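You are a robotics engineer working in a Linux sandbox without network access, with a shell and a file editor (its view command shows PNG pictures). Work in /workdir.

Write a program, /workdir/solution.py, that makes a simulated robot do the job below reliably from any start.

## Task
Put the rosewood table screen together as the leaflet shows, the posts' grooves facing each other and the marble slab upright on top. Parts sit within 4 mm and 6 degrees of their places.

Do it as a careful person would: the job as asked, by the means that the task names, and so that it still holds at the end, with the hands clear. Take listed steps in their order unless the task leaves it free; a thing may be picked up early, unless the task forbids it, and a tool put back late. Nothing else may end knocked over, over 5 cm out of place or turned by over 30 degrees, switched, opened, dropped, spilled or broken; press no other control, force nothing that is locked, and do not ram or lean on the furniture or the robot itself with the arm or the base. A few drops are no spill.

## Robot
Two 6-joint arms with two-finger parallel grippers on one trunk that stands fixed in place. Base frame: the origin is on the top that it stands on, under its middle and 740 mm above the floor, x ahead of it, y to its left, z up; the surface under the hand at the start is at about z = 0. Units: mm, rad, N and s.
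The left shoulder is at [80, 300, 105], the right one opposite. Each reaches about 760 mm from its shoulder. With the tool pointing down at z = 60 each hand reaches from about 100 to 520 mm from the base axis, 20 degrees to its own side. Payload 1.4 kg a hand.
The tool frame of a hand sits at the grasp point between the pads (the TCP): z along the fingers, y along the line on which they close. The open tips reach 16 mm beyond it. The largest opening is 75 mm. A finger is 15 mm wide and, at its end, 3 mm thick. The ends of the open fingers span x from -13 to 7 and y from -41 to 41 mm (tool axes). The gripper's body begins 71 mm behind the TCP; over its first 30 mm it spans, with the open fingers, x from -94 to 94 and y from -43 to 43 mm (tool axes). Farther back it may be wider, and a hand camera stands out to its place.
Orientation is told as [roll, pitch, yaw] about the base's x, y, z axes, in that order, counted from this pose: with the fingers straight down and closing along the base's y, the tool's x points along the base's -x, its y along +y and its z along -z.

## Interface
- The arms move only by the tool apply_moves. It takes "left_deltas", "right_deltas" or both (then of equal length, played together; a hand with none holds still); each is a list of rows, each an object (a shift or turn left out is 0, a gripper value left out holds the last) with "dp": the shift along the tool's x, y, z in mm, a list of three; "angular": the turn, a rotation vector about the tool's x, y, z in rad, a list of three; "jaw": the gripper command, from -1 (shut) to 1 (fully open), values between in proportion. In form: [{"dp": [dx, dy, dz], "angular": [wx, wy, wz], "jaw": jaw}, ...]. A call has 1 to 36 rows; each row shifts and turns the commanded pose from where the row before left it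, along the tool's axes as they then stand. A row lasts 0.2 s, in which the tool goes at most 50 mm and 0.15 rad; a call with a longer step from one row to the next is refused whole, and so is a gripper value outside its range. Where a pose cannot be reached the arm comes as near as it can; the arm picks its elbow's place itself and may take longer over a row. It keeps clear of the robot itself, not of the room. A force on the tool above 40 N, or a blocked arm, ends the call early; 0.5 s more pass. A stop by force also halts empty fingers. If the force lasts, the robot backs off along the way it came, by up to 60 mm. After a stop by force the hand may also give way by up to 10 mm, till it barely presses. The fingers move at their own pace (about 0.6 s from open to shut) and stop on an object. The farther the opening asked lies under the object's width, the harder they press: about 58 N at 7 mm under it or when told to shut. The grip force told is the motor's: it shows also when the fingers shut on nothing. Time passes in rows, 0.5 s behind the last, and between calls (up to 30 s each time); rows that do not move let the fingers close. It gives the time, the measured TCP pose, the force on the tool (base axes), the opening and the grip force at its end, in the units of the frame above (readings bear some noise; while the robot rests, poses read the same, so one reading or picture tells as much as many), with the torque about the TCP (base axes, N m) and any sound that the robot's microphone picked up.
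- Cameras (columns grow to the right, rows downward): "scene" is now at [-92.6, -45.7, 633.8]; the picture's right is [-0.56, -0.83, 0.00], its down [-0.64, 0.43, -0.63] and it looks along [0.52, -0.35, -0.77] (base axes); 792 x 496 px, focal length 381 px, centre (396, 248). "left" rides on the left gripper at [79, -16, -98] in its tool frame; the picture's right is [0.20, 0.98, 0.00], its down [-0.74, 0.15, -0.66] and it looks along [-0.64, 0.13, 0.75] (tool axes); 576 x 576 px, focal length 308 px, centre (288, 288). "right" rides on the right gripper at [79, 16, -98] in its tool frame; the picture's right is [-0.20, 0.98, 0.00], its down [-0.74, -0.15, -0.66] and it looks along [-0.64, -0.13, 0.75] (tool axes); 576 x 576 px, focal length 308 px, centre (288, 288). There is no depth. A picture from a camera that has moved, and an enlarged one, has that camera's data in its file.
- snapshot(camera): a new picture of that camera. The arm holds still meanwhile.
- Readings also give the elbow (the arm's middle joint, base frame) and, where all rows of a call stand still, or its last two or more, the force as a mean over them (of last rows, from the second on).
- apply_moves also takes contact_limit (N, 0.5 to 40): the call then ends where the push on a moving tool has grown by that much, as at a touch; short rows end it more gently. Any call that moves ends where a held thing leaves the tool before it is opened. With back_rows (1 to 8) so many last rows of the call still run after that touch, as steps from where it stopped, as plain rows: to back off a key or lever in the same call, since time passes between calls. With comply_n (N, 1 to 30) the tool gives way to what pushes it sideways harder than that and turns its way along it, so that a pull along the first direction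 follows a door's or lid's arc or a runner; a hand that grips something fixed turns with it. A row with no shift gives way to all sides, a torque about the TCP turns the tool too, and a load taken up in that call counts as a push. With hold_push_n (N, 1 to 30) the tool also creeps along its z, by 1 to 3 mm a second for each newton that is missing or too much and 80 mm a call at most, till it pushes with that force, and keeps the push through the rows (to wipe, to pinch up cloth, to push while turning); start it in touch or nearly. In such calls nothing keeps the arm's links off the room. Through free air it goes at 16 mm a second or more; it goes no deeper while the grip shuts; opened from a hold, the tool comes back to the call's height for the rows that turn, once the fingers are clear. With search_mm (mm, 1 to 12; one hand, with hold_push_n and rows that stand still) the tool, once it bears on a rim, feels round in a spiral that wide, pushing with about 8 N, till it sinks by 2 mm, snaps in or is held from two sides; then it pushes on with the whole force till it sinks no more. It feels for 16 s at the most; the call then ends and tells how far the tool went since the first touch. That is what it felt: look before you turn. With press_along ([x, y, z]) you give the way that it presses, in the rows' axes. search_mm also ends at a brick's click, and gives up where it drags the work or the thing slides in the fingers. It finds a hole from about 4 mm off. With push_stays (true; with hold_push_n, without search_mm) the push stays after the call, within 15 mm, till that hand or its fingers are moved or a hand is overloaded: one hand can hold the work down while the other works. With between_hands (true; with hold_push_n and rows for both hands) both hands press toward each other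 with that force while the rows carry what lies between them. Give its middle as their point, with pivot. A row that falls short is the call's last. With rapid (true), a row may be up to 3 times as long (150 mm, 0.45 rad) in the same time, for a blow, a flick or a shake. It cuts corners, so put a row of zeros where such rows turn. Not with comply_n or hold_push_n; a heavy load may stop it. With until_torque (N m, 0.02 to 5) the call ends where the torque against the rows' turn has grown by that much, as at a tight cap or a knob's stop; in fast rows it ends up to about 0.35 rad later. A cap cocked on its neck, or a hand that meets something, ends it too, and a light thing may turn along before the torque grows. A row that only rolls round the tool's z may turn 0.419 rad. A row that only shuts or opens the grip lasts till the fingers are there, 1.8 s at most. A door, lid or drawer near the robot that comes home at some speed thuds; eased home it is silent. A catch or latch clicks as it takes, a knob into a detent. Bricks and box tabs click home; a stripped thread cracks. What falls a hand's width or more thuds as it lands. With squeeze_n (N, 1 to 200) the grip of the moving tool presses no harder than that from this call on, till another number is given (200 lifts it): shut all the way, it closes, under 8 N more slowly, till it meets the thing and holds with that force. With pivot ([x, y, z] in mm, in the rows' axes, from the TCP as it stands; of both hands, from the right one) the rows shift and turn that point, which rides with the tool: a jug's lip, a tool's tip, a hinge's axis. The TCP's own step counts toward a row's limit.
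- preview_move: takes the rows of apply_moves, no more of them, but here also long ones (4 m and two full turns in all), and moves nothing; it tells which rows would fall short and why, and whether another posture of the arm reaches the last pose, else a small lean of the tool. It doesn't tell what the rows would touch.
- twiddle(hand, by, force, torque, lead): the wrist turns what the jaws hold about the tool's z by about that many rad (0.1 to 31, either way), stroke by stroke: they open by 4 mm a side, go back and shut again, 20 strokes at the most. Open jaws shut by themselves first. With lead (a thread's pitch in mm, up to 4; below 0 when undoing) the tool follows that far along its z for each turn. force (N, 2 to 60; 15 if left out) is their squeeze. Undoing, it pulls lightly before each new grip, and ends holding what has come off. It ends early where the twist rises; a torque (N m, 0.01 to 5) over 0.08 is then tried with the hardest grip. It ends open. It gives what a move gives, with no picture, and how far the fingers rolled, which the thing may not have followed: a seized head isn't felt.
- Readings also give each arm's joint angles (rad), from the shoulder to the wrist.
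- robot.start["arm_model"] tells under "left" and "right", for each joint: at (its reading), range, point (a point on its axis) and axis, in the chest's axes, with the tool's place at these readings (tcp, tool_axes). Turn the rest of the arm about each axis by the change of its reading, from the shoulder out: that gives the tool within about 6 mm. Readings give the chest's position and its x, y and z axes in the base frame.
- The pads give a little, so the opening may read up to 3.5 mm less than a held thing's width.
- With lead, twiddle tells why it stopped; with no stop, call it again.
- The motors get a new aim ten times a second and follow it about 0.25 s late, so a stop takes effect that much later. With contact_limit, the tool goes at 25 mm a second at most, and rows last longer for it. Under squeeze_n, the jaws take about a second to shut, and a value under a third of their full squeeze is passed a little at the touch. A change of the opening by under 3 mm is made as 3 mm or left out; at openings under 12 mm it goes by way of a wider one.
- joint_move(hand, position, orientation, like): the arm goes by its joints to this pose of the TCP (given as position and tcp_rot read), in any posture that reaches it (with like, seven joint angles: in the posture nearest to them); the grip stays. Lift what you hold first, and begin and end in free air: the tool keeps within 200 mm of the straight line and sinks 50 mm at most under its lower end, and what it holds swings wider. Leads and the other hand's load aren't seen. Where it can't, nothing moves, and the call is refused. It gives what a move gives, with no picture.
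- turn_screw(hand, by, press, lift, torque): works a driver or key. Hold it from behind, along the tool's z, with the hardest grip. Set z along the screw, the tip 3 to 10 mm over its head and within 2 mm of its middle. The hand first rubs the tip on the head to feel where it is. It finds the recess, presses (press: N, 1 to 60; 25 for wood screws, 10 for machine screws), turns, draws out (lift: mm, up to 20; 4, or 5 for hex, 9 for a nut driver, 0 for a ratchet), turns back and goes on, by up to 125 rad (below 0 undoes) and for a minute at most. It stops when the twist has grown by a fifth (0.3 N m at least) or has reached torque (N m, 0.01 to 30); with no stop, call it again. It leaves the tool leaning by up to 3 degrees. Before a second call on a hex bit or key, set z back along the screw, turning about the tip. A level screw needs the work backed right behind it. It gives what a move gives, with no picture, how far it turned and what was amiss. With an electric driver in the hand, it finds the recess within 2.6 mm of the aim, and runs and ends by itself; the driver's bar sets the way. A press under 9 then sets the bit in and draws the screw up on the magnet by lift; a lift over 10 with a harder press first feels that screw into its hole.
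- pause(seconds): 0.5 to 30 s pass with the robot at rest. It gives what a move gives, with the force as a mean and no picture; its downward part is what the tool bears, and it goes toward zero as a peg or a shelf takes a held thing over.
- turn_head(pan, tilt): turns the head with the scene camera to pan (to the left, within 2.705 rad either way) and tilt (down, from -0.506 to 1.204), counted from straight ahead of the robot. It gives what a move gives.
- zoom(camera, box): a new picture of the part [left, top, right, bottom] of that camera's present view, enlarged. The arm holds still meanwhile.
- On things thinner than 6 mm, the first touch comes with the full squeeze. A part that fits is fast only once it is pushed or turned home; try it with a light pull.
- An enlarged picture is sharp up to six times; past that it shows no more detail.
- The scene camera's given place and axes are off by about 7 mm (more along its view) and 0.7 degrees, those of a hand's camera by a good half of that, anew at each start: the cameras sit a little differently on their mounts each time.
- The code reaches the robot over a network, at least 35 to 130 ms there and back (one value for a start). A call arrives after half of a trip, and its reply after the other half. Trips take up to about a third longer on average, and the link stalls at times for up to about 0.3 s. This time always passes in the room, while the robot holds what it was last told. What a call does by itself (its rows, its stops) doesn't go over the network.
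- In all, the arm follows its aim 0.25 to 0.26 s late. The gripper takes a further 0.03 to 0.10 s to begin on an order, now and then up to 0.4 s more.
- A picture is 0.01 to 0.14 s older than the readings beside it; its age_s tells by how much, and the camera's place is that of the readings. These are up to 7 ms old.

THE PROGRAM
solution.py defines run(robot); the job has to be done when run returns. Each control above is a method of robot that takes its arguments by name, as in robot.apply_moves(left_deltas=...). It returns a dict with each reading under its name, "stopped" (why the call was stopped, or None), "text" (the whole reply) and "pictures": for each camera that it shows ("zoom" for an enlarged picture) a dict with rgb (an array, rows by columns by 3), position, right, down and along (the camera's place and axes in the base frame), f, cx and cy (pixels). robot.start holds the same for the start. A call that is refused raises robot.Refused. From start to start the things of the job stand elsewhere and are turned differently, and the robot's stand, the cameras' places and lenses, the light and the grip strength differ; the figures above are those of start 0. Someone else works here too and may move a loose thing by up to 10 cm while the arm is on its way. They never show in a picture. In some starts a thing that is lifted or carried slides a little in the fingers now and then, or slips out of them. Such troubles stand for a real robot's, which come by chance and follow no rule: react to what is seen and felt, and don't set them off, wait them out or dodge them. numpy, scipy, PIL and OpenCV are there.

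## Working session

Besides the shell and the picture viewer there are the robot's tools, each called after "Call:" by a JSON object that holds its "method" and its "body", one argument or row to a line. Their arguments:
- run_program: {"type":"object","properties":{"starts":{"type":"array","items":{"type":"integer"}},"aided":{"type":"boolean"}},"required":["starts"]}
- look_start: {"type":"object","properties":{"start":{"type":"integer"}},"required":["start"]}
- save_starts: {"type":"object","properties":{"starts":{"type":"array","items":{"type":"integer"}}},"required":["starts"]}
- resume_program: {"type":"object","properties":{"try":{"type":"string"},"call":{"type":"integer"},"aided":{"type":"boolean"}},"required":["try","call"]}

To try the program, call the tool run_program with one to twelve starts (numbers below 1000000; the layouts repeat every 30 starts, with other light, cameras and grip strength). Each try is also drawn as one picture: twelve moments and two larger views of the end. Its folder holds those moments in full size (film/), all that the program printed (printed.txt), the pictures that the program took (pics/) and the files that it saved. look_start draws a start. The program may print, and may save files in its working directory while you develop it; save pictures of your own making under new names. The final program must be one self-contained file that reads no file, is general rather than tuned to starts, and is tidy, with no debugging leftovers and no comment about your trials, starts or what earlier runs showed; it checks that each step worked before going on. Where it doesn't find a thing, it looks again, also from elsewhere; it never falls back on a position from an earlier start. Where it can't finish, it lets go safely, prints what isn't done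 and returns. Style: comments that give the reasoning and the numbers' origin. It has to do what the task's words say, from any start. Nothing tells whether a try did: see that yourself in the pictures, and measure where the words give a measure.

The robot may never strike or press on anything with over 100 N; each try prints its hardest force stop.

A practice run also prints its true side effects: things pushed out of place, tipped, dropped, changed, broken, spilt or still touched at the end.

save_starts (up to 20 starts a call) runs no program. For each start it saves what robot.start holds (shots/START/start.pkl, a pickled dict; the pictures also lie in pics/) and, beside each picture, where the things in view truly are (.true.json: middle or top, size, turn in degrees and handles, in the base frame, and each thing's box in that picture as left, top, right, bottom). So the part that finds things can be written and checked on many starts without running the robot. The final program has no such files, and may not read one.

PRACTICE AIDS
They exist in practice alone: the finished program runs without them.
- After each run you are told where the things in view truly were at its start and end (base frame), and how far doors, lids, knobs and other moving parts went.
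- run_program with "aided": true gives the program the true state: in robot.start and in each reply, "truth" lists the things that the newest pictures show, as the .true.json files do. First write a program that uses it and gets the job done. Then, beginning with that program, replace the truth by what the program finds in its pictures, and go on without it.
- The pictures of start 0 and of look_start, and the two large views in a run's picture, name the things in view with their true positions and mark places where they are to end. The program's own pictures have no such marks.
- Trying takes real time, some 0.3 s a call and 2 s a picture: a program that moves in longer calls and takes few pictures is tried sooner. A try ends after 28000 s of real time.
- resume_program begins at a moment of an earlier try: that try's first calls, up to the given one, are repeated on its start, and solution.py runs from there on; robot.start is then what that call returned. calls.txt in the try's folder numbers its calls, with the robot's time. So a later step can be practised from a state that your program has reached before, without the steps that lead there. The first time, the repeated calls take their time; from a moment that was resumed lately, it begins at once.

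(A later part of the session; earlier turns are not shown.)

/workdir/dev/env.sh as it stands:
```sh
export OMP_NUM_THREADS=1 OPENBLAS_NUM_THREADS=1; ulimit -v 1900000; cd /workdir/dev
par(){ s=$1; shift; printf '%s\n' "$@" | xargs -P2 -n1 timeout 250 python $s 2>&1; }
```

View /workdir/runs/026_start40/film.png

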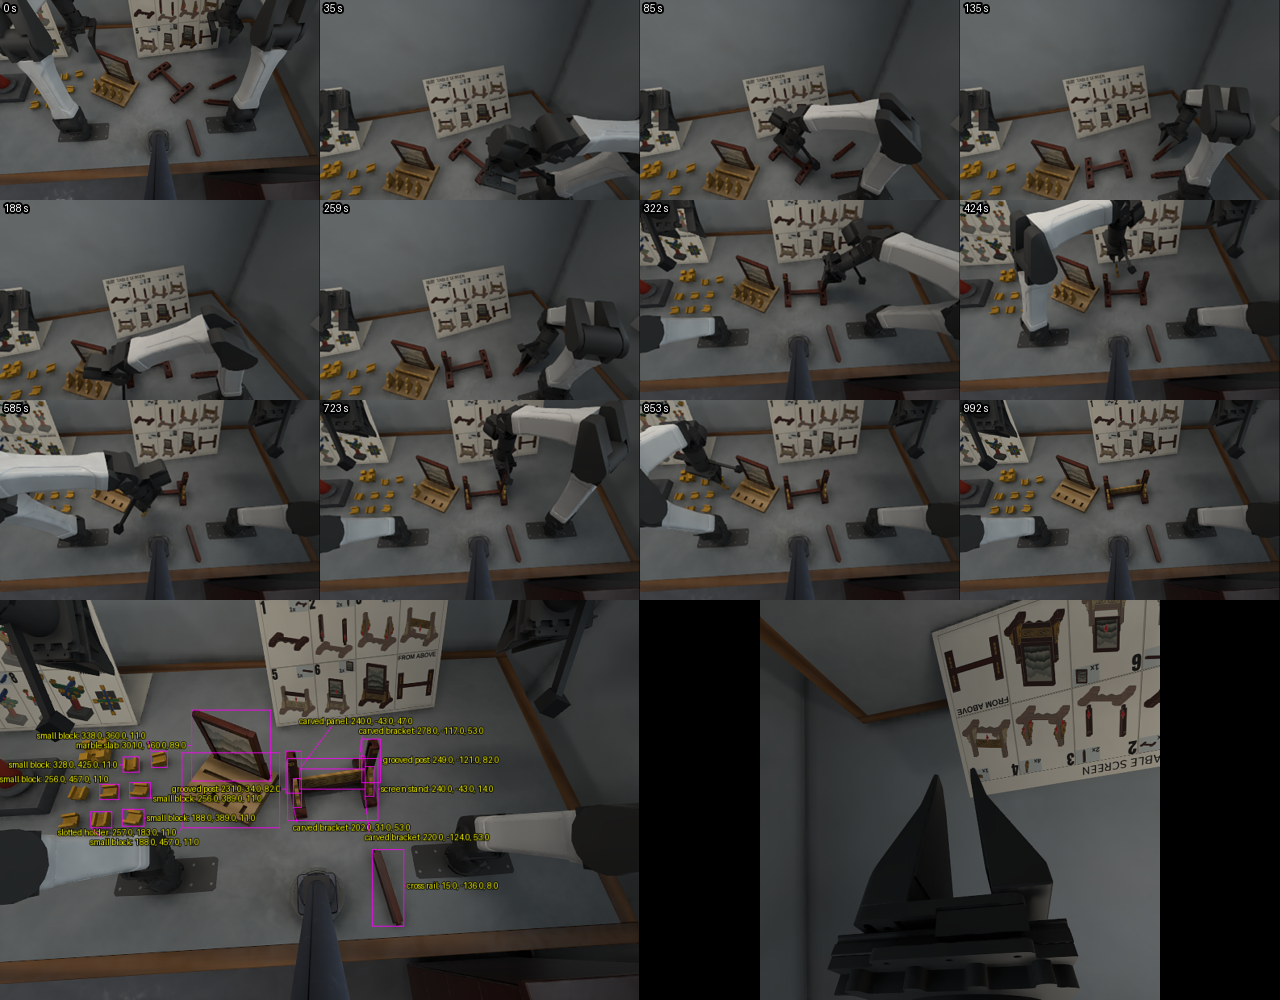

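```bash
cd /workdir/src; cat i_eyes.py; cd ../dev; ./lg 26_start40 0 24 | head -70
```

```text
# ---------------------------------------------------------------------------------------------
# Looking
# ---------------------------------------------------------------------------------------------

# Share of a model's edges that a fit finds: 0.4 to 0.85 if it is true, by the light; at most 0.33
# after a wide search in a wrong place, and under 0.2 on the bare table.
FOUND, STILL_THERE = 0.45, 0.27
LIKELY = {'leaflet': 0.15, 'post': 0.62, 'rail': 0.62}    # colour scores worth a closer look; else 0.5
HEAD_TILT = 0.887      # shows the table from the robot's foot to the leaflet
THINGS = ('holder', 'leaflet1', 'leaflet2', 'stand', 'post1', 'post2', 'rail', *SLOTS)


def node_of(camera):
    return f'{camera} camera'


def verdict(fit):
    """Whether a thing is there by this fit: True, False, or None if too little of it shows."""
    if fit is None or fit.shown < 0.12 and fit.support < 0.6:
        return None
    return True if fit.support > STILL_THERE else False if fit.shown > 0.3 else None


class Eyes:
    def __init__(self, robot, belief, arms):
        self.robot, self.belief, self.arms = robot, belief, arms
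        self.lenses = {camera: View(node_of(camera), picture) for camera, picture in robot.start['pictures'].items()}
        self.mounts = {}
        self.contents = {'holder': SLOTS}    # what stands in the things that are yet to be found
        # The mounts are off by some 7 mm and 0.7 degrees, the hands' by half of that; most along the view.
        belief.put('head', None, camera_pose(robot.start['pictures']['scene']), spread(0.3, 0.03))
        belief.put(node_of('scene'), 'head', np.eye(4), spread([4, 4, 8], 0.5))

    def mount(self, side):
        """Learn where a resting hand's camera is said to sit."""
        picture = self.robot.snapshot(camera=side)['pictures'][side]
        self.mounts[side] = inverse(NOMINAL[side].tool(self.belief.joints[side])) @ camera_pose(picture)
        self.belief.put(node_of(side), side, self.mounts[side], spread([2.5, 2.5, 5], 0.3))

    def view(self, camera, window=None):
        if window is None:
            picture = self.robot.snapshot(camera=camera)['pictures'][camera]
        else:
            picture = self.robot.zoom(camera=camera, box=window)['pictures']['zoom']
        if camera in SIDES:
            joints = NOMINAL[camera].joints(camera_pose(picture) @ inverse(self.mounts[camera]))
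            if np.isfinite(joints).all():
                self.arms[camera].note_joints(joints, self.belief.opening[camera])
        return View(node_of(camera), picture, window and self.lenses[camera].grey)

    def turn_head(self, pan, tilt=HEAD_TILT):
        self.robot.turn_head(pan=float(pan), tilt=float(tilt))
        picture = self.robot.snapshot(camera='scene')['pictures']['scene']
        self.belief.put('head', None, camera_pose(picture), spread(0.3, 0.03))
        return View(node_of('scene'), picture)

    def close_up(self, camera, points, margin):
        """An enlarged view of these points of the base frame, with some mm round them."""
        lens = self.lenses[camera]
        seen = apply(inverse(self.belief.pose(lens.camera)), points)
        if camera == 'scene' and not lens.covers(seen, 25).all():
            x, y, z = points.mean(0) - self.belief.pose('head')[:3, 3]
            self.turn_head(np.arctan2(y, x), min(np.arctan2(-z, np.hypot(x, y)), 1.2))
            seen = apply(inverse(self.belief.pose(lens.camera)), points)
        pixels, border = lens.project(seen), margin * lens.focal / np.maximum(seen[:, 2:], 50)
        low, high = np.clip([(pixels - border).min(0), (pixels + border).max(0)], 0, lens.size)
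        share = max(((high - low) / lens.size).max(), 1 / 5)
        if share > 0.9:
            return self.view(camera)
        low = np.clip((low + high - share * lens.size) / 2, 0, (1 - share) * lens.size)
        return self.view(camera, np.r_[low, low + share * lens.size].round().tolist())

    def corners(self, names):
        return np.vstack([apply(self.belief.pose(name), shape_of(name).corners) for name in names])

    def freedoms(self, name):
        """Covariances of how a thing may have moved, when it has: the likely way first."""
        parent, pose = self.belief.parent[name], self.belief.local[name]
        if parent is None:
            return [on_table(name, pose, 10, 6)]
        if parent in SIDES:
            # Between the pads it slides downward, and swings about the line on which they close.
            down = np.r_[unit(self.belief.pose(parent)[2, :3] * [1, 0, 1]), 0, 0, 0]
            slides = spread([1.2, 0.5, 1.2], np.array([2, 5, 2])) + 7 ** 2 * np.outer(down, down)
            return [adjoint(inverse(pose)) @ cov @ adjoint(inverse(pose)).T
                    for cov in (slides, spread([9, 1, 9], np.array([5, 10, 5])))]
        if parent == 'holder':    # its slots are wide enough to lean in
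            return [spread([0.7, 0.8, 0.4], np.array([6, 1.5, 1.5])), spread([2, 2, 5], np.array([10, 4, 3]))]
        if name in BARS:    # they can push the posts aside, or bind
            return [spread([2.5, 1.2, height], np.array([1.2, 0.7, 0.7])) for height in (0.7, 15)]
        return [spread([0.6, 0.8, height], 1.5) for height in (3, 6)]

    def around(self, eye):
        """The bodies other than the camera's own housing."""
        return [(owner, body, pose) for owner, body, pose in self.belief.bodies()
                if not body.holds(apply(inverse(pose), eye[None, :3, 3]), 3.0)[0]]

    def model(self, view, name):
        """The thing with all that stands in it, and whatever may hide them in this view."""
        belief, family = self.belief, self.belief.family(name)
        members = [(shape_of(member), np.eye(4) if member == name else belief.local[member]) for member in family]
        eye = belief.pose(view.camera)
        others = [(body, inverse(eye) @ pose, 8.0 if owner in SIDES and node_of(owner) != view.camera else 1.0)
                  for owner, body, pose in self.around(eye) if owner not in family]
        return members, others

    def fit(self, view, name, slack_cov=0.0):
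        members, others = self.model(view, name)
        expected = self.belief.relative(view.camera, name)[0]
        return fit_model(view, members, expected, self.belief.doubt(view.camera, name) + slack_cov, others)

    def recognise(self, view, name):
        """Correct the belief by this view of a thing.  True, False, or None if too little shows."""
        if name == 'slab' and node_of(self.belief.parent[name]) == view.camera:
            members, others = self.model(view, name)
            if slide := slide_of(view, members, self.belief.relative(view.camera, name)[0], others):
                self.belief.local[name] = self.belief.local[name] @ shift(z=-slide)
                self.belief.loosen(name, spread([1, 0.2, 1.5], 0.3))
        freedoms = self.freedoms(name)
        self.belief.loosen(name, 0.04 ** 2 * freedoms[0])
        fit, taken = self.fit(view, name), 0.0
        least = STILL_THERE if self.belief.parent[name] in SIDES else FOUND    # the grip tells that it is there
        for freedom in freedoms:
            moved = fit and self.fit(view, name, freedom)
            if moved and moved.shown > 0.12 and moved.support > least and outdoes(view, moved, fit):
                fit, taken = moved, freedom
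        self.belief.loosen(name, taken)
        if verdict(fit):
            self.belief.observe(view.camera, name, fit.pose, fit.information)
        return verdict(fit)

    def view_of(self, camera, names):
        doubt = max(np.sqrt(self.belief.doubt(node_of(camera), name).diagonal()[:3].max()) for name in names)
        points = self.corners([member for name in names for member in self.belief.family(name)])
        return self.close_up(camera, points, 14 + 2.5 * doubt)

    def look(self, camera, names):
        """Look at the things in one picture; tells for each whether it was there."""
        view = self.view_of(camera, names)
        return {name: self.recognise(view, name) for name in names}

    def has_risen(self, camera, name):
        """Whether a thing that should lie on the table is seen to have been pulled up."""
        view = self.close_up(camera, self.corners([name]), 40)
        down, up = self.fit(view, name), self.fit(view, name, spread([1.5, 1.5, 15], np.array([3, 3, 1])))
        return bool(down and up and outdoes(view, up, down) and (self.belief.pose(view.camera) @ up.pose)[2, 3] > 7)

    def forget(self, name):
        self.contents[name] = {member: self.belief.local[member] for member in self.belief.family(name)[1:]}
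        self.belief.drop(name)

    def on_table(self):
        return [name for name in self.belief.things() if self.belief.parent[name] is None and kind_of(name) != 'leaflet']

    def review(self):
        """Look again at all that is known, and forget what has gone."""
        for name in self.on_table():
            view = self.view_of('scene', [name])
            if self.recognise(view, name) is False:
                self.forget(name)
                continue
            # Parts that stand in it are partly hidden: good enough to count them, not to measure them.
            for member in self.belief.family(name)[1:]:
                if verdict(self.fit(view, member)) is False and self.recognise(view, member) is False:
                    self.forget(member)

    def missing(self, kind=None):
        """The things to be looked for; what stands in a missing thing will be found with it."""
        elsewhere = [member for name, members in self.contents.items() if name not in self.belief.parent
                     for member in members]
        return [name for name in THINGS if kind in (None, kind_of(name))
                and name not in self.belief.parent and name not in elsewhere]

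    def lacking(self):
        """A leaflet is only an obstacle, and one that the head cannot see is out of the way."""
        return [name for name in self.missing() if kind_of(name) != 'leaflet']

    def suppose(self, name, parent, pose):
        self.belief.put(name, parent, pose, spread(0.1, 0.1))
        self.belief.loosen(name, self.freedoms(name)[-1])
        for member, place in self.contents.get(name, {}).items():
            self.belief.put(member, name, place, spread([0.7, 0.7, 0.3], 0.8))

    def credit(self, view, name, fit):
        """The support of a fit, raised or lowered by how well the colours agree with it."""
        members, others = self.model(view, name)
        others = [(shape, fit.pose @ place) for shape, place in members[1:]] + [other[:2] for other in others]
        return fit.support + 0.4 * (colour_match(view, shape_of(name), fit.pose, others) - 0.7)

    def identify(self, camera, guesses):
        """Enlarge the place of these guesses (kind, parent, pose) and take the one that fits best."""
        points = [apply(self.belief.pose(parent) @ pose, SHAPES[kind].corners) for kind, parent, pose in guesses]
        view, trials = self.close_up(camera, np.vstack(points), 30), []
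        for kind, parent, pose in guesses:
            for name in self.missing(kind)[:1]:
                self.suppose(name, parent, pose)
                fit = self.fit(view, name)
                if fit and fit.shown > 0.35 and self.credit(view, name, fit) > FOUND:
                    trials.append((fit, name, parent, pose))
                self.belief.drop(name)
        if trials:
            # Each edge that is found speaks for a model, and each that is missing against it.
            fit, name, *place = max(trials, key=lambda trial: (trial[0].support - STILL_THERE) * trial[0].edges.weights.sum())
            self.suppose(name, *place)
            self.belief.observe(view.camera, name, fit.pose, fit.information)

    def try_usual_places(self, camera):
        """A lost part may well be in its slot or in its seat."""
        for parent, places in (('holder', SLOTS), ('stand', SEATS)):
            for seat, pose in places.items():
                kind = kind_of(seat)
                taken = any(gap(pose, self.belief.local[name])[0] < 10 for name in self.belief.family(parent)[1:])
                if parent in self.belief.parent and self.missing(kind) and not taken:
                    poses = pose @ turn(Z, np.arange(4 if kind == 'post' else 1) * 90 * DEG)
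                    self.identify(camera, [(kind, parent, turned) for turned in poses])

    def survey(self):
        """Search the whole table with the head's camera."""
        if not self.lacking():
            return
        shots = [(self.turn_head(pan), self.belief.pose('head')) for pan in (0.35, -0.7)]
        for kind in dict.fromkeys(map(kind_of, THINGS)):
            for view, head in shots:
                self.comb('scene', view, head @ self.belief.local[view.camera], kind)
        self.try_usual_places('scene')

    def glance(self, side):
        """Take in all that a hand's camera sees."""
        view = self.view(side)
        for name in self.on_table():
            self.recognise(view, name)
        for kind in dict.fromkeys(map(kind_of, self.lacking())):
            self.comb(side, view, self.belief.pose(view.camera), kind)

    def in_sight(self, side, q, points):
        """For each posture, which points the hand's camera would see well."""
        cameras = self.belief.linkage(side).tool(q) @ self.mounts[side]
        rays = points - cameras[:, None, :3, 3]
        seen, distance = rays @ cameras[:, :3, :3], np.linalg.norm(rays, axis=2)
        # The fingers cover the lower half of the picture.
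        return (self.lenses[side].covers(seen, 110) & (seen[..., 1] < 0)
                & (distance < 420) & (rays[..., 2] < -0.55 * distance))

    def hidden(self, points):
        """Which of the points the head's camera cannot see."""
        eye = self.belief.pose(node_of('scene'))[:3, 3]
        hidden = np.zeros(len(points), bool)
        for _, body, pose in self.belief.bodies():
            hidden |= body.hides(apply(inverse(pose), eye[None])[0], apply(inverse(pose), points), 5.0)
            hidden &= ~body.holds(apply(inverse(pose), points), 5.0)
        return hidden

    def comb(self, camera, view, eye, kind):
        """Try the likeliest places for a missing kind of thing in one view."""
        if not self.missing(kind):
            return
        covered = silhouettes(view, eye, [piece[1:] for piece in self.around(eye)], 1)
        found = [place for rest in RESTS.get(kind, ()) for place in search(view, eye, covered, kind, rest)]
        tried = []
        for score, pose in sorted(found, key=lambda place: -place[0]):
            if not self.missing(kind) or len(tried) > 2 or score < LIKELY.get(kind, 0.5):
                break
            centre = (pose @ [*SHAPES[kind].centre, 1])[None, :3]
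            taken = any(shape_of(name).holds(apply(inverse(at), centre), 12.0)[0]
                        for name, at in self.belief.scene().items())
            if not taken and all(np.linalg.norm(centre - other) > 15 for other in tried):
                tried.append(centre)
                self.identify(camera, [(other, None, guess) for other, guess in look_alikes(kind, pose)])


def look_alikes(kind, pose):
    """Kinds and poses that show much the same patch of colour."""
    centre = shift(*(pose @ [*SHAPES[kind].centre, 1])[:2])
    about = centre @ HALF_TURN @ inverse(centre)
    if kind in ('holder', 'stand'):
        return [(kind, pose), (kind, about @ pose)]
    if kind not in ('post', 'rail'):
        return [(kind, pose)]
    length = pose[:3, Z if kind == 'post' else X]
    lying = centre @ turn(Z, np.arctan2(length[1], length[0]))
    return [('rail', lying @ rest) for rest in RESTS['rail']] + [
        ('post', lying @ end @ rest) for rest in RESTS['post'] for end in BOTH_WAYS]


[8] ## take stock
[15] credit holder support 0.11 match 0.59 size 1132
[15] credit holder support 0.55 match 0.97 size 1194
[15] fit 0 c15 s holder id 0.11/0.55 sh0.76 f 1376 [0.6 0.2 7.7 -0.4 -0.2 3.4]
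[18] credit leaflet1 support 0.72 match 0.26 size 228
[18] fit 1 c18 s leaflet1 id 0.72 sh1.00 f 893 [4.6 -0.6 1.9 -0.2 0.3 1.9]
[19] credit leaflet2 support 0.10 match -0.01 size 163
[19] fit 2 c19 s leaflet2 id 0.10 sh0.62 f 803 [29.3 -3.3 -0.2 -0. 0. 8. ]
[20] credit leaflet2 support 0.01 match -0.04 size 115
[20] fit 3 c20 s leaflet2 id 0.01 sh0.50 f 962 [0.9 0.6 0. 0. 0. -0.1]
[21] credit stand support 0.70 match 0.96 size 647
[21] credit stand support 0.70 match 0.96 size 647
[21] fit 4 c21 s stand id 0.70/0.70 sh1.00 f 1197 [-3.5 4.5 -1.5 -0.1 0.3 3.4]
[22] credit rail support 0.37 match 0.47 size 180
[22] credit post1 support 0.51 match 0.84 size 316
[22] credit post1 support 0.60 match 0.96 size 331
[22] fit 5 c22 s post1 id 0.37/0.51/0.60 sh1.00 f 1831 [-0.5 0.1 -10. -2. -0.2 0. ]
[23] credit rail support 0.49 match 0.47 size 111
[23] credit post2 support 0.71 match 0.85 size 172
[23] credit post2 support 0.68 match 0.93 size 202
[23] fit 6 c23 s post2 id 0.49/0.71/0.68 sh0.54 f 1839 [-0. -11. -16. -2.1 -0. -0. ]
[24] credit rail support 0.73 match 0.08 size 244
[24] fit 7 c24 s rail id 0.73 sh1.00 f 1839 [5. -9.1 0.1 -0. -0. 3.3]
[24] ## c24 54s plan(24s) stand:r -> ([240.0, -60.0], 90) tilt 0 drop 0
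 File "solution.py", line 2749, in run
 try: _run(R)
 ~~~~^^^
 File "solution.py", line 2569, in run
 job.work()
 ~~~~~~~~^^
 File "solution.py", line 2531, in work
 self.take_stock()
 ~~~~~~~~~~~~~~~^^
 File "solution.py", line 2614, in <lambda>
 o = getattr(cls, name); setattr(cls, name, lambda s, *a, **k: f(o, s, *a, **k))
 ~^^^^^^^^^^^^^^^
 File "solution.py", line 2688, in _
 if s.troubles > OPT.get('maxtroubles', 4): raise SystemError('max troubles')
 ^^^^^^^^^^^^^^^^^^^^^^^^^^^^^^^^^
SystemError: max troubles
```

```bash
cd /workdir/src; cat e_vision.py
```

```text
# ---------------------------------------------------------------------------------------------
# Seeing: fitting edge models to pictures, and searching pictures by colour
# ---------------------------------------------------------------------------------------------

Edges = namedtuple('Edges', 'points ways weights siblings air')
Fit = namedtuple('Fit', 'pose information support shown edges')
MODEL_ERROR = 0.2      # mm by which one edge of a model may be off, all along it
HALO = 0.2             # mm by which blur and rounded corners widen or narrow a whole outline
PIXEL_ERROR = 0.4      # scatter of a single sample of an edge


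def camera_pose(picture):
    axes = np.array([picture['right'], picture['down'], picture['along']], float).T
    return make_pose(Rotation.from_matrix(axes).as_matrix(), picture['position'])


class View:
    """One picture, taken by the camera that is this node of the belief.

    A whole picture is mostly grey table and wall; an enlarged one is told what grey looks like.
    """

    def __init__(self, camera, picture, grey=None):
        self.camera, self.rgb = camera, picture['rgb'].astype(np.float32)
        self.grey = np.maximum(np.median(self.rgb[::4, ::4], (0, 1)), 1) if grey is None else grey
        self.focal = picture['f']
        self.middle = np.array([picture['cx'], picture['cy']]) - 0.5    # pixel centres are whole
        self.size = np.array(self.rgb.shape[1::-1])
        red, green, blue = np.moveaxis(self.rgb, 2, 0)
        # Rosewood in glare is as bright as the table, so colour differences count as edges too.
        channels = np.dstack([(red + green + blue) / 3, 1.2 * (red - green), 0.8 * (green - blue)])
        self.channels = cv2.GaussianBlur(channels, (0, 0), 0.8)

    def project(self, points):
        """Pixels of points given in the camera's frame."""
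        return self.middle + self.focal * points[..., :2] / np.maximum(points[..., 2:], 1.0)

    def covers(self, points, border=4):
        pixels = self.project(points)
        return ((pixels > border) & (pixels < self.size - 1 - border)).all(-1) & (points[..., 2] > 20)

    def normals(self, pose, edges):
        """Pixels of the edge samples, the edges' unit normals there, and pixels per mm."""
        points = apply(pose, edges.points)
        pixels = self.project(points)
        along = unit(self.project(apply(pose, edges.points + 0.2 * edges.ways)) - pixels)
        return pixels, along[:, ::-1] * [-1, 1], self.focal / np.maximum(points[:, 2], 1.0)

    def motion(self, pose, points):
        """Sideways motion of the points, in mm as the camera sees it, for each twist of the pose."""
        seen = apply(pose, points)
        across = (np.eye(3)[:2] - (seen[:, :2] / seen[:, 2:])[..., None] * np.eye(3)[2]) @ pose[:3, :3]
        return np.concatenate([across, np.cross(points[:, None], across)], 2)

    def nearest_edges(self, pixels, normals, reach):
        """The clearest edge within about `reach` pixels along each normal: pixel, clarity 0..1."""
        offsets = np.arange(-np.ceil(2.5 * reach + 1), np.ceil(2.5 * reach + 1) + 0.1, 0.5)
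        profile = 0
        for beside in (-2.0, 0.0, 2.0):
            line = (pixels + beside * normals[:, ::-1] * [-1, 1])[:, None]
            line = (line + offsets[:, None] * normals[:, None]).astype(np.float32)
            profile = profile + cv2.remap(self.channels, line, None, cv2.INTER_LINEAR,
                                          borderMode=cv2.BORDER_REPLICATE) / 3
        slope = np.linalg.norm(profile[:, 4:] - profile[:, :-4], axis=2) / 2
        before, at, after, offsets = slope[:, :-2], slope[:, 1:-1], slope[:, 2:], offsets[3:-3]
        peaks = np.where((at > after) & (at >= before), at, 0)
        best = np.arange(len(at)), (np.sqrt(peaks) * np.exp(-0.5 * (offsets / reach) ** 2)).argmax(1)
        bend = np.minimum(before[best] - 2 * at[best] + after[best], -1e-6)
        offset = offsets[best[1]] + np.clip(0.25 * (before[best] - after[best]) / bend, -0.25, 0.25)
        # A slope of 2.5 grey levels a pixel stands well out of the cameras' grain.
        return pixels + offset[:, None] * normals, peaks[best] ** 2 / (peaks[best] ** 2 + 2.5 ** 2)

    def edge_maps(self, factor, border):
        """Soft maps of the edges in eight directions, shrunk by a factor and given a border."""
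        small = cv2.resize(self.channels, None, fx=factor, fy=factor, interpolation=cv2.INTER_AREA)
        small = cv2.GaussianBlur(small, (0, 0), 0.9)
        across, down = cv2.Sobel(small, -1, 1, 0) / 8, cv2.Sobel(small, -1, 0, 1) / 8
        slopes = [np.linalg.norm(across * np.cos(a) + down * np.sin(a), axis=2)
                  for a in np.arange(8, dtype=np.float32) * np.float32(np.pi / 8)]
        return [np.pad(np.tanh(np.maximum(slopes[k] - 0.5 * slopes[k - 4], 0) / 3), border)
                for k in range(8)]

    def colour(self, name):
        """How much each pixel looks like a material, from its ratios to the picture's grey."""
        logs = np.log((cv2.GaussianBlur(self.rgb, (0, 0), 0.8) / self.grey + 0.08) / 1.08)
        red, yellow = logs[..., 0] - logs[..., 1], logs[..., :2].mean(2) - logs[..., 2]

        def ramp(value, low, high):
            return np.clip((value - low) / (high - low), 0, 1)

        # The grey table stays within 0.05 of 0; rosewood has red >= 0.1 even in glare and less
        # yellow than red; the pale woods have about twice as much yellow as red.
        if name == 'rosewood':
            return ramp(red, 0.03, 0.11) * ramp(1.3 * red - yellow, -0.08, 0.0)
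        if name == 'boxwood':
            return ramp(yellow, 0.12, 0.25) * ramp(yellow - 1.4 * red, 0.0, 0.08)
        return ramp(logs.mean(2) + 2 * np.clip(yellow, 0, 0.15), 0.0, 1.1) * ramp(-yellow, -0.3, -0.2)    # paper


def visible_edges(view, members, pose, others):
    """The edge samples that should show, and the share of the model's own that this is.

    `members` are shapes with their poses in one rigid frame, whose pose before the camera is
    `pose`; `others` are bodies with their poses before the camera, and a margin for each.
    """
    parts, total = [], 0
    for shape, place in members:
        shown, air = shape.seen_from(inverse(pose @ place)[:3, 3])
        total += shown.sum()
        seen = apply(pose @ place, shape.points)
        shown &= view.covers(seen)
        seen -= 0.5 * unit(seen)
        mates = [(body, pose @ at, 0.0) for body, at in members if at is not place]
        for body, at, margin in mates + others:
            back = inverse(at)
            shown[shown] = ~body.hides(back[:3, 3], apply(back, seen[shown]), margin)
        parts.append((apply(place, shape.points[shown]), shape.ways[shown] @ place[:3, :3].T,
                      np.where(air[shown], 1.0, 0.5), shape.siblings[shown], air[shown]))
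    edges = Edges(*map(np.concatenate, zip(*parts)))
    return edges, len(edges.points) / max(total, 1)


def likely_poses(view, edges, pose, cov, count=3):
    """Poses, among those that the covariance allows, whose edges lie on edges of the picture.

    Mostly the model is just shifted in the picture, so every shift is tried; the changes of its
    look are covered by random draws.
    """
    edges = Edges(*(field[::len(edges.points) // 130 + 1] for field in edges))
    motion = view.motion(pose, edges.points)
    common = motion.mean(0)
    scale = np.median(view.normals(pose, edges)[2])
    shifts = common @ cov @ common.T + 0.5 * np.eye(2)
    warp = np.sqrt(np.einsum('nik,kl,nil->', motion - common, cov, motion - common) / len(motion))
    factor = min(1.0, 1.6 / scale, 22 / (scale * np.sqrt(np.trace(shifts))))
    reach = int(2.8 * np.sqrt(shifts.diagonal().max()) * scale * factor) + 1
    maps = view.edge_maps(factor, reach)
    steps = np.arange(-reach, reach + 1) / (scale * factor)
    steps = np.dstack(np.meshgrid(steps, steps))
    unlikely = 0.006 * np.einsum('yxi,ij,yxj->yx', steps, np.linalg.inv(shifts), steps)
    follow = cov @ common.T @ np.linalg.inv(shifts)    # the likeliest twist for a shift
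    random = np.random.default_rng(0)
    draws = random.multivariate_normal(np.zeros(6), 1.5 * cov, int(np.clip(10 * warp ** 2, 1, 90)))
    draws[0] = 0
    found = []
    for draw in draws - draws @ (follow @ common).T:
        pixels, normals, _ = view.normals(pose @ twist(draw), edges)
        bins = np.round(np.arctan2(normals[:, 1], normals[:, 0]) / (np.pi / 8)).astype(int) % 8
        score = np.zeros(unlikely.shape, np.float32)
        for (x, y), k, weight in zip(((pixels + 0.5) * factor).astype(int), bins, edges.weights):
            patch = maps[k][y:y + 2 * reach + 1, x:x + 2 * reach + 1]
            if x >= 0 and y >= 0 and patch.shape == score.shape:
                score += patch if weight == 1 else weight * patch
        score = score / edges.weights.sum() - unlikely
        for _ in range(2):
            y, x = np.unravel_index(score.argmax(), score.shape)
            found.append((score[y, x], motion @ draw + steps[y, x]))
            score[max(y - 2, 0):y + 3, max(x - 2, 0):x + 3] = -1
    chosen = []
    for _, moved in sorted(found, key=lambda item: -item[0]):
        if len(chosen) < count and all(np.linalg.norm(moved - other, axis=1).mean() > 1.5 for other in chosen):
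            chosen.append(moved)
    rates = motion.reshape(-1, 6)
    solve = np.linalg.solve(np.eye(6) + cov @ rates.T @ rates / 10, cov @ rates.T / 10)
    return [pose @ twist(solve @ moved.ravel()) for moved in chosen]


def refine(view, edges, pose, expected, cov, reaches):
    """Pull the model onto the nearest edges, which are sought within ever fewer mm.

    The halo is fitted as a seventh unknown, or a thin part's width would pass for its distance.
    """
    prior, halo = np.linalg.inv(np.pad(cov, (0, 1)) + np.diag([0] * 6 + [HALO ** 2])), 0.0
    for reach in reaches:
        pixels, normals, scale = view.normals(pose, edges)
        reach = max(reach * np.median(scale), 0.9)
        targets, clarity = view.nearest_edges(pixels, normals, reach)
        # The samples of one edge share its model error, so together they count as two.
        variance = (PIXEL_ERROR / scale) ** 2 + MODEL_ERROR ** 2 * np.maximum(edges.siblings / 2, 1)
        for _ in range(3):
            miss = ((targets - view.project(apply(pose, edges.points))) * normals).sum(1) - halo * edges.air * scale
            agree = edges.weights * clarity / (1 + (miss / reach) ** 2) ** 2
            rates = np.c_[np.einsum('ni,nik->nk', normals, view.motion(pose, edges.points)), edges.air]
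            weighted = rates.T * (agree / variance)
            information = weighted @ rates
            pull = weighted @ (miss / scale) + prior @ np.r_[untwist(inverse(pose) @ expected), -halo]
            step = np.linalg.solve(information + prior, pull)
            pose, halo = pose @ twist(step[:6]), halo + step[6]
    information -= np.outer(information[6], information[6]) / (information + prior)[6, 6]
    return pose, information[:6, :6], agree.sum() / edges.weights.sum()


def fit_model(view, members, expected, cov, others):
    """Fit the members, as one rigid body, near their expected pose; None if too little shows."""
    cov = cov + spread(0.05, 0.02)
    edges, _ = visible_edges(view, members, expected, others)
    if len(edges.points) < 20:
        return None
    motion = view.motion(expected, edges.points)
    doubt = np.sqrt(np.einsum('nik,kl,nil->', motion, cov, motion) / len(motion))
    starts = [expected] + (likely_poses(view, edges, expected, cov) if doubt > 0.8 else [])

    def merit(result):
        off = untwist(inverse(expected) @ result[0])
        return result[2] - 0.003 * off @ np.linalg.solve(cov, off)

    pose = max((refine(view, edges, start, expected, cov, (min(doubt, 1.6), 1.0, 0.6))
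                for start in starts), key=merit)[0]
    edges, shown = visible_edges(view, members, pose, others)
    if len(edges.points) < 20:
        return None
    return Fit(*refine(view, edges, pose, expected, cov, (0.6, 0.45, 0.4)), shown, edges)


def agreement(view, pose, edges, reach=0.6):
    """How clearly the picture has an edge within about so many mm of each sample, from 0 to 1."""
    pixels, normals, scale = view.normals(pose, edges)
    reach = max(reach * np.median(scale), 0.9)
    targets, clarity = view.nearest_edges(pixels, normals, reach)
    return clarity / (1 + (((targets - pixels) * normals).sum(1) / reach) ** 2) ** 2


def slide_of(view, members, pose, others):
    """How far a tall thing has slid down along its long edges, which leaves only its ends to tell."""
    def evidence(slide):
        slid = pose @ shift(z=-slide)
        edges, _ = visible_edges(view, members, slid, others)
        ends = Edges(*(field[np.abs(edges.ways[:, 1]) > 0.9] for field in edges))
        return (agreement(view, slid, ends, 1.2) - 0.3).sum() if len(ends.points) else 0.0

    found = {slide: evidence(slide) for slide in np.arange(0, 24.0)}
    slide = max(found, key=found.get)
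    return slide if slide > 1 and found[slide] > max(found[0] + 1.5, 0.8) else 0.0


def outdoes(view, fit, other):
    """Whether a fit explains the picture clearly better than another of the same model.

    Short of a great gain, only the edges that the two put in different places have a say: along
    the line of sight a pose can stray by several millimetres and gain 0.1 on all the rest.
    """
    pixels, normals, scale = view.normals(fit.pose, fit.edges)
    apart = np.abs(((view.normals(other.pose, fit.edges)[0] - pixels) * normals).sum(1)) > 0.8 * scale
    gains = agreement(view, fit.pose, fit.edges) - agreement(view, other.pose, fit.edges) - 0.1
    gain = (fit.edges.weights * gains)[apart].sum()
    return fit.support > other.support + (0.0 if gain > 2.5 else 0.16)


def probes(kind, rest):
    """Points that have the thing's colour, and pairs of points of which at least one has not."""
    random = np.random.default_rng(0)
    if kind == 'leaflet':
        # The blank margin of its face, and the air beside it.
        face = turn(X, -np.arctan2(*LEAFLET_TOP))
        height = np.hypot(*LEAFLET_TOP)
        rim = [(x, 0, z, 0, 0, sign) for x in np.linspace(-190, 190, 9) for z, sign in ((0, -1), (height, 1))]
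        rim += [(210 * sign, 0, z, sign, 0, 0) for z in np.linspace(20, height - 20, 9) for sign in (-1, 1)]
        rim = random.permutation(np.array(rim))
        outside = apply(face, rim[:, :3] + 10 * rim[:, 3:])
        return apply(face, rim[:, :3] - 8 * rim[:, 3:]), outside, outside
    shape = SHAPES[kind]
    corners = apply(rest, shape.corners)
    cloud = random.uniform(corners.min(0) - [12, 12, 0], corners.max(0) + [12, 12, 0], (6000, 3))
    own = apply(inverse(rest), cloud)
    inside = cloud[shape.holds(own, -2.5)][:36]
    skin = apply(rest, shape.skin)
    away = np.linalg.norm(cloud[:1500, None, :2] - skin[::3, :2], axis=2).min(1)
    ring = cloud[:1500][(away > 7) & (away < 11)] * [1, 1, 0]
    # As many at the ends as along the sides, or the table's wooden rim would pass for a post.
    bearings = np.arctan2(*(ring[:, :2] / np.abs(ring[:, :2]).max(0)).T)
    ring = ring[np.cos(bearings - np.arange(36)[:, None] * 137.5 * DEG).argmax(1)]
    # Seen at a slant the thing covers the table behind it, but not the air above that spot.
    return inside, ring, ring + [0, 0, corners[:, 2].max()]


def silhouettes(view, eye, bodies, grow):
    """Mask of the pixels that these bodies (with poses in the base frame) cover."""
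    mask = np.zeros(view.rgb.shape[:2], np.uint8)
    for body, pose in bodies:
        for solid in body.solids:
            seen = apply(inverse(eye) @ pose, solid)
            if (seen[:, 2] > 20).sum() >= 3:
                outline = cv2.convexHull(view.project(seen[seen[:, 2] > 20]).astype(np.int32))
                cv2.fillConvexPoly(mask, outline, 1)
                cv2.polylines(mask, [outline], True, 1, 2 * grow + 1)
    return mask > 0


def colour_match(view, shape, pose, others):
    """How well a thing's colour fills its outline and ends there: 1 at best, 0 by chance.

    The poses of the thing and of the other bodies are in the camera's frame.
    """
    looks, free = view.colour(shape.colour), ~silhouettes(view, np.eye(4), others, 2)
    own, wider = (silhouettes(view, np.eye(4), [(shape, pose)], int(grow * view.focal / pose[2, 3])) for grow in (0, 6))
    inside, beside = looks[own & free], looks[wider & ~own & free]
    return (inside.sum() + 1) / (inside.size + 1) - beside.sum() / (beside.size + 1)


def lookup(view, eye, image, points, default):
    """The image's values at points of the base frame; the default outside the picture."""
    seen = apply(inverse(eye), points)
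    x, y = np.moveaxis(np.clip(view.project(seen) + 0.5, 0, view.size - 1).astype(int), -1, 0)
    return np.where(view.covers(seen, 0), image[y, x], default)


def search(view, eye, covered, kind, rest):
    """Places on the table where the colours fit the thing lying as `rest`: (score, pose), best first.

    Pixels that are `covered` by something known count neither for nor against it.
    """
    unknown = 0.3
    looks = np.where(covered, unknown, view.colour(SHAPES[kind].colour))
    inside, low, high = probes(kind, rest)
    # Cell and angle are such that a probe moves by less than its distance from the outline.
    cell = {'leaflet': 10, 'holder': 6}.get(kind, 4)
    yaws = np.arange(0, 2 * np.pi, 1.4 * cell / SHAPES[kind].radius)
    spots = np.mgrid[-50:680:cell, -690:690:cell, 0:1].reshape(3, -1).T.astype(float)
    anchor = inside[np.linalg.norm(inside[:, :2], axis=1).argmin()] * [1, 1, 0]
    spots = spots[lookup(view, eye, looks, spots + [0, 0, inside[:, 2].min() + 4], 0) > 0.45]
    spots, turns = spots.repeat(len(yaws), 0), np.tile(np.arange(len(yaws)), len(spots))
    turned = [apply(turn(Z, yaws), points - anchor) for points in (inside, low, high)]
    for count, keep in ((4, 30000), (12, 3000), (36, 300)):
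        on, near, above = (lookup(view, eye, looks, spots[:, None] + points[turns, :count], unknown)
                           for points in turned)
        score = on.mean(1) - np.minimum(near, above).mean(1)
        best = np.argsort(-score)[:keep]
        spots, turns, score = spots[best], turns[best], score[best]
    found = []
    for spot, k, value in zip(spots, turns, score):
        pose = shift(*spot) @ turn(Z, yaws[k]) @ shift(*-anchor) @ rest
        centre = pose[:3] @ [*SHAPES[kind].centre, 1]
        if all(np.linalg.norm(centre - other) > 0.35 * SHAPES[kind].radius for _, _, other in found):
            found.append((value, pose, centre))
    return [(value, pose) for value, pose, _ in found]
```

```bash
cd /workdir/dev; . ./env.sh; grep -h -E "credit (post|rail|bracket|stand|holder|slab|panel)" ../runs/02[0-6]*/log.txt | awk '{print $3,$5,$7}' | awk '{k=$1; gsub(/[0-9]/,"",k); if ($2+0.4*($3-0.7)>0.45) print k,$3}' | sort -k1,1 -k2,2n | awk '{if ($1!=p) printf "\n%s:",$1; p=$1; if (c[$1]++<12) printf " %s",$2}'; echo; ./lg 26_start47 190 330 "credit|jaw|settled" | head -120
```

```text
bracket: 1.00 1.00
holder: 0.85 0.94 0.94 0.97 0.97 0.97 0.97 0.97 0.97 0.97 0.97 0.97
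post: 0.69 0.70 0.75 0.77 0.78 0.79 0.79 0.80 0.80 0.80 0.82 0.82
rail: 0.08 0.69 0.73 0.84 0.91 0.91 0.92 0.94 0.95 0.95 0.96 0.96
stand: 0.93 0.93 0.94 0.94 0.94 0.94 0.94 0.94 0.94 0.94 0.94 0.94
[190] line to [365. -442.9 93.4] miss [-0.2 0.5 2.1] F [0.3 -1.5 -1.5] w 36.3
[191] line to [352.9 -421.7 130. ] miss [0.3 1.1 2.1] F [1. -0.6 -1.5] w 36.3
[192] fit 71 c192 r stand True 0.37/0.44 sh0.51 f 308 [0.1 0.5 0.7 -0.2 -0.1 0.3]
[192] fit 72 c192 r post2 True 0.62/0.67/0.67 sh0.87 f 308 [0. -0.7 0.4 -0.1 -0. 0. ]
[192] ## c192 308s plan(0s) post1:r -> post2 tilt 72 drop 0
[198] fit 73 c198 r post1 True 0.57/0.56 sh1.00 f 562 [0.7 1.5 -0.9 -0. -0.1 -0.3]
[199] line to [286.1 -477.1 45.5] miss [0.3 -0.5 -0.4] F [0.4 0.2 1.3] w 36.3
[200] fit 74 c200 r post1 True 0.53/0.54 sh1.00 f 498 [0.2 -0. -0.8 0.1 -0.1 -0.1]
[201] line to [286.3 -476.6 35.5] miss [0.4 1.2 0. ] F [1.2 -1.3 1.5] w 36.3
[202] line to [286.3 -476.6 35.5] miss [-1.1 -0.7 0.3] F [1.5 -2.3 0.4] w 36.3
[203] line to [286.3 -476.6 35.5] miss [-0.2 -0.7 -0. ] F [0.2 0.3 1.9] w 36.3
[204] line to [286.3 -476.6 23.5] miss [-0.4 -0.3 1. ] F [0. 0.3 0.4] w 36.3
[206] line to [286.7 -476.3 48.6] miss [-0.1 -0.9 -0.1] F [0.2 -0.7 -0.7] w 19.3
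[207] line to [286.7 -476.3 72.6] miss [0.1 -1.1 0.7] F [0.2 -0.3 -1.2] w 19.3
[208] fit 75 c208 r post1 True 0.52/0.57/0.60 sh0.73 f 445 [0.2 -0.2 0.3 -0. -0.1 -0.1]
[209] ## STOP apply_moves stopped in row 6 (right hand): the held thing left the tool; the commanded pose is now the measured one
[209] ## c209 Trouble: the right arm was stopped in row 6 (right hand): the held thing left the tool; the commanded pose is now the measured one.
[213] ## take stock
[216] fit 76 c216 s holder True 0.58/0.58 sh0.68 f 1052 [0.5 -0.5 -0. -0. 0. 0.2]
[217] fit 77 c217 s stand True 0.59/0.59 sh0.77 f 1217 [1.9 0.2 0.6 -0. -0.1 0. ]
[217] fit 78 c217 s post2 True-MOVED 0.04/0.57/0.57 sh0.41 f 1217 [0.2 -1.2 -0. 0.2 0.1 -0.6]
[218] fit 79 c218 s rail True 0.70/0.69 sh0.69 f 1752 [-1.4 -0.3 -0.2 -0. 0.2 -0. ]
[225] fit 80 c225 s leaflet2 id 0.51 sh0.62 f 952 [-8.2 12.4 0.8 0. 0. -1.2]
[226] fit 81 c226 s leaflet2 id 0.13 sh0.36 f 1181 [26.5 8.4 -0.1 -0. 0. 7.5]
[227] fit 82 c227 s leaflet2 id 0.34 sh0.75 f 876 [-2.4 3.7 0.1 0. 0. -0.9]
[230] fit 83 c230 s leaflet2 id 0.29 sh0.70 f 808 [-15. 15.5 -0. 0.1 0. -3.8]
[231] fit 84 c231 s post1 id 0.54/0.66 sh1.00 f 1770 [0. -0.1 5.2 -2.8 0. 0. ]
[231] ## c231 346s plan(0s) post1:r -> post2 tilt 63 drop 0
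[236] fit 85 c236 r post1 True 0.56/0.56 sh0.87 f 602 [0. 0.5 -1.1 0. -0.1 -0.2]
[237] line to [284.9 -433.5 46.4] miss [0.2 0.4 1.2] F [0.8 -1.6 0.8] w 36.0
[238] fit 86 c238 r post1 True 0.52/0.53 sh0.80 f 557 [-0.1 0.5 -0.8 0.1 -0.1 -0.1]
[239] line to [284.8 -433. 36.4] miss [-0.3 -0.5 0. ] F [-1.9 0.5 1. ] w 36.0
[240] line to [284.8 -433. 24.4] miss [0. -0.6 -0. ] F [-0.9 -0.3 0.3] w 36.0
[242] line to [284.6 -432.1 49.5] miss [-0. -0.4 0.8] F [1.1 -0.9 -1.9] w 19.3
[243] line to [284.6 -432.1 73.5] miss [0.1 0.1 0.7] F [-1. -0.3 -1.5] w 19.3
[244] fit 87 c244 r post1 True 0.52/0.56/0.60 sh0.47 f 488 [-0.1 0.3 0.6 0. 0.1 -1. ]
[248] fit 88 c248 r post1 True 0.36/0.39/0.40 sh0.47 f 380 [-0.2 -0.2 0.2 -0.2 0.1 -0.1]
[248] fit 89 c248 r stand True 0.38/0.39 sh0.53 f 380 [-0.8 0.2 -0.5 -0.1 -0.1 -0.1]
[249] line to [290.2 -337.2 96.8] miss [-0.4 -0.2 -1.7] F [0.1 -3.7 0.5] w 19.3
[250] fit 90 c250 r post1 True 0.35/0.38/0.40 sh0.47 f 382 [0. -0.1 0.1 -0.1 -0.1 -0.1]
[250] fit 91 c250 r stand True 0.35/0.35 sh0.55 f 382 [-0.5 0.4 -0.2 -0. 0. -0. ]
[251] line to [290.4 -336.9 90.7] miss [-0.1 -0.4 -0.6] F [-0.7 -0.6 0.5] w 19.3
[252] fit 92 c252 s post1 True 0.65/0.65/0.65 sh0.22 f 1255 [0.2 -0. -0. -0. -0.1 0.1]
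[252] fit 93 c252 s stand True 0.62/0.62 sh0.31 f 1255 [0.6 -0.8 0.1 0. 0. 0.1]
[253] fit 94 c253 r post1 True 0.36/0.39/0.41 sh0.47 f 384 [0. -0.1 0.1 -0. -0. -0. ]
[253] fit 95 c253 r stand True 0.42/0.43 sh0.56 f 384 [-0.1 0.2 0.1 -0. -0. 0. ]
[254] line to [289.7 -337.8 90.7] miss [0.3 1.1 0.3] F [0.2 0.4 0.4] w 19.3
[255] line to [289.7 -337.8 90.7] miss [0.5 -0.4 -0.8] F [-0.2 -1. 0.6] w 19.3
[256] line to [289.7 -337.8 77.2] miss [-1.5 -0.1 -3.4] F [-1.3 -1.6 3.4] w 19.3
[257] line to [289.7 -337.8 80.7] miss [5.9 -0.9 10.6] F [0.4 -3.2 0. ] w 19.3
[257] ## rub 1.6 [-1.9 -0.2 -3.5] -> [8.7 -1.1 7.7]
[258] line to [289.7 -337.8 69.7] miss [0.6 -2.1 -0.1] F [-1.6 0.7 2.8] w 19.3
[259] line to [289.7 -337.8 62.2] miss [-2.7 -1.6 -5.4] F [-1.5 -0.6 4.5] w 19.3
[260] line to [289.7 -337.8 67.8] miss [-0.1 -1.9 2.8] F [-0.5 -1.8 2.2] w 19.3
[260] ## rub 1.6 [-3.2 -2.2 -5.6] -> [0.8 -2.2 -2.6]
[261] line to [289.9 -335.9 65. ] miss [-0.7 -0.3 -0.4] F [-2.4 -1.2 2. ] w 19.3
[263] line to [280.2 -341.4 81.6] miss [-0.9 -1.1 2.3] F [1.5 1.9 -1.3] w 36.3
[264] line to [259. -353.5 118.2] miss [0. -0.8 2.8] F [0.9 3.4 -1.5] w 36.3
[265] fit 96 c265 r stand True 0.33/0.36 sh0.74 f 459 [-0.3 0.3 0.6 0.1 -0. -0.1]
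[265] fit 97 c265 r post1 True 0.56/0.59/0.58 sh0.87 f 459 [-0.1 -0. 0.2 -0. -0.1 -0.3]
[265] ## c265 402s plan(0s) post1:r -> post2 tilt 48 drop 0
[271] fit 98 c271 r stand True 0.54/0.54 sh0.64 f 500 [-0.3 2.2 0.3 0.2 -0.1 0.4]
[271] fit 99 c271 r post1 True 0.69/0.84/0.84 sh0.80 f 500 [-0. 0.1 -0.2 -0. -0. 0.1]
[272] line to [291.7 -310.3 90.3] miss [-1.4 0.1 -1.3] F [1.4 3.1 1.6] w 33.3
[273] fit 100 c273 r stand True 0.51/0.52 sh0.67 f 413 [-0.1 -1.1 -0.3 0. 0.1 -0.2]
[273] fit 101 c273 r post1 True-MOVED 0.65/0.82/0.79 sh0.65 f 413 [0.6 0.1 -0. -0.7 0.1 -3.1]
[274] line to [295.6 -318.6 85.9] miss [-0.3 1.2 -1.1] F [0.8 1.3 0.8] w 33.3
[275] line to [295.6 -318.6 85.9] miss [0.4 -1.2 1.2] F [2.2 3.8 0.8] w 33.3
[276] line to [295.6 -318.6 85.9] miss [-0.3 0.2 -0.2] F [0.8 2.1 1. ] w 33.3
[277] line to [300.9 -328. 80.5] miss [0.2 0.1 0.7] F [1. 1.8 0.5] w 33.3
[279] line to [300.6 -328. 109.2] miss [1.1 0.3 0.4] F [0.5 -0.3 -3.5] w 17.4
[280] fit 102 c280 r stand risenFalse 0.48/0.56 sh0.57 f 360 [-1. -1.3 0.4 0.1 0.1 0.6]
[281] fit 103 c281 s stand risenFalse 0.55/0.59 sh0.25 f 1308 [-0.9 -1.2 -1.5 -0.9 -0. -0. ]
[282] line to [300.6 -328. 125.2] miss [1.8 -0.2 0.8] F [0. -0.5 -0.7] w 17.4
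[283] fit 104 c283 r post1 True 0.68/0.69/0.72 sh0.45 f 404 [-0.7 -0.2 0.8 -0.7 0.5 0.5]
[287] fit 105 c287 r post1 True 0.65/0.68/0.72 sh0.45 f 363 [0.2 0.1 -0.2 -0.3 -0.1 0.3]
[287] fit 106 c287 r stand True 0.33/0.34 sh0.51 f 363 [-1.6 -0.8 -0.7 -0.2 -0.1 0.3]
[288] line to [298.8 -331.4 111.2] miss [-0. 1.8 -0.9] F [1.4 -0.3 0.5] w 17.4
[289] fit 107 c289 r post1 True-MOVED 0.58/0.74/0.75 sh0.45 f 365 [1. 2.5 -1.4 -1.4 0.1 -4.4]
[289] fit 108 c289 r stand True 0.34/0.36 sh0.52 f 365 [-0. 0.2 0.1 0. -0.1 0.1]
[290] line to [295.7 -332.3 106.1] miss [1.2 1.1 0.8] F [-0.2 -0.8 1.2] w 17.4
[291] line to [295.7 -332.3 106.1] miss [-0.5 1. -0.7] F [-0.2 0.2 1. ] w 17.4
[292] line to [295.7 -332.3 106.1] miss [-0.7 -1.2 -1.1] F [-0.1 -1.2 0.2] w 17.4
[293] line to [295.7 -332.3 106.1] miss [-0.7 -1.1 0.3] F [-0.2 -1.2 1.2] w 17.4
[294] fit 109 c294 s post1 True-MOVED 0.32/0.51/0.60 sh0.23 f 1206 [-1.4 -1.7 1.8 1.5 1.2 3.4]
[294] fit 110 c294 s stand True 0.59/0.59 sh0.34 f 1206 [-1. -0.1 0.1 0. 0. 0.2]
[295] fit 111 c295 r post1 True 0.66/0.75/0.77 sh0.46 f 359 [1.1 -0.1 -3.9 -0.5 -0.8 -1.1]
[295] fit 112 c295 r stand True 0.53/0.53 sh0.35 f 359 [0.7 1.1 1.1 0.1 -0.3 0.1]
[296] line to [297.1 -330.5 108.2] miss [-0.1 -0.7 -1.5] F [-0.7 -1.3 0.9] w 17.4
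[297] line to [297.1 -330.5 108.2] miss [0.2 -0.5 1.2] F [0.7 -0.7 0.1] w 17.4
[298] line to [297.1 -330.5 94.7] miss [0. -0.1 -0.8] F [-0.7 -1.2 2.3] w 17.4
[299] line to [297.1 -330.5 87.2] miss [-1.1 -0.2 -7.5] F [-2.5 -1.7 8.8] w 17.2
[300] line to [297.1 -330.5 94.8] miss [5.9 2. 8.6] F [0.5 -1.3 -0.6] w 17.2
[300] ## rub 1.6 [-1.4 -0.3 -7.5] -> [8.9 2.7 1.2]
[301] line to [297.1 -330.5 79.7] miss [2.9 0.5 0. ] F [-1.4 -1.4 4.7] w 17.2
[302] line to [294.2 -331. 79.7] miss [0.4 0.1 -0.3] F [0.5 -0.3 0.1] w 17.2
[304] line to [278.6 -339.8 88.6] miss [1.5 1.1 0.9] F [0.4 2.1 -2.5] w 34.2
[305] line to [250.6 -355.7 104.7] miss [1.2 -0. 2.4] F [-0.2 0.4 -0.9] w 34.2
[306] fit 113 c306 r stand True 0.32/0.34 sh0.80 f 424 [0. -0.4 -1. -0.2 -0.2 1.1]
[306] fit 114 c306 r post1 True-MOVED 0.51/0.76/0.76 sh0.87 f 424 [0.2 0.1 1.9 -0.2 0.3 -2.5]
[306] ## c306 461s plan(1s) bracket1:r -> bracket3 tilt 55 drop 0
[312] fit 115 c312 r holder True 0.53/0.53 sh0.48 f 386 [0.1 -1. -0.2 0. 0.1 -0.2]
[312] fit 116 c312 r bracket1 True 0.50/0.52/0.53 sh0.77 f 386 [0.2 -0.1 0.1 -0.1 -0.6 0.5]
[313] line to [140.8 -131.8 69.7] miss [1.6 1.4 0. ] F [0.1 0.2 1.9] w 20.2
[314] fit 117 c314 r holder True 0.56/0.57 sh0.51 f 412 [-0.7 0.3 0.4 -0. -0.1 0.1]
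[314] fit 118 c314 r bracket1 True 0.55/0.57/0.57 sh0.78 f 412 [0.2 -0. 0. -0.1 -0.6 -0. ]
[315] line to [140.2 -132.1 59.7] miss [1.2 -0.8 -0.7] F [0.2 -0.4 2. ] w 20.2
[316] line to [140.2 -132.1 59.7] miss [-0.8 0.6 -0.7] F [0. -0.2 1.7] w 20.2
[317] line to [140.2 -132.1 47.7] miss [-0.7 0.6 0.8] F [-2. 1.1 1.3] w 20.2
[319] line to [140.5 -132.6 72.5] miss [-1.4 0.4 0.5] F [0.3 -0.9 -2.2] w 7.3
[320] line to [140.5 -132.6 88.5] miss [-1. 1.5 1.6] F [-2.6 0.7 -0.4] w 7.3
[321] fit 119 c321 r bracket1 True 0.69/0.70/0.70 sh0.41 f 769 [0.1 0.1 0.2 0.1 0. 0.3]
[327] fit 120 c327 r bracket1 True-MOVED 0.37/0.72/0.73 sh0.45 f 435 [0.8 0.1 -3.9 -0. 0.9 0.5]
[327] fit 121 c327 r stand True 0.35/0.39 sh0.59 f 435 [-1.4 -1.1 0.4 0. 0.2 0.8]
[328] line to [344.6 -485.1 85.6] miss [0.7 1.2 1.2] F [-0.7 -1.2 1.8] w 7.1
[329] fit 122 c329 r bracket1 True 0.72/0.72/0.72 sh0.45 f 422 [0.3 -0.1 -0.1 0. 0.2 0. ]
[329] fit 123 c329 r stand True 0.42/0.42 sh0.39 f 422 [-1.5 0.4 0.3 0.1 0.2 0.3]
[330] line to [348. -482.6 79.7] miss [-0.3 -0.4 0.7] F [-0.1 -1.1 1.2] w 7.1
```

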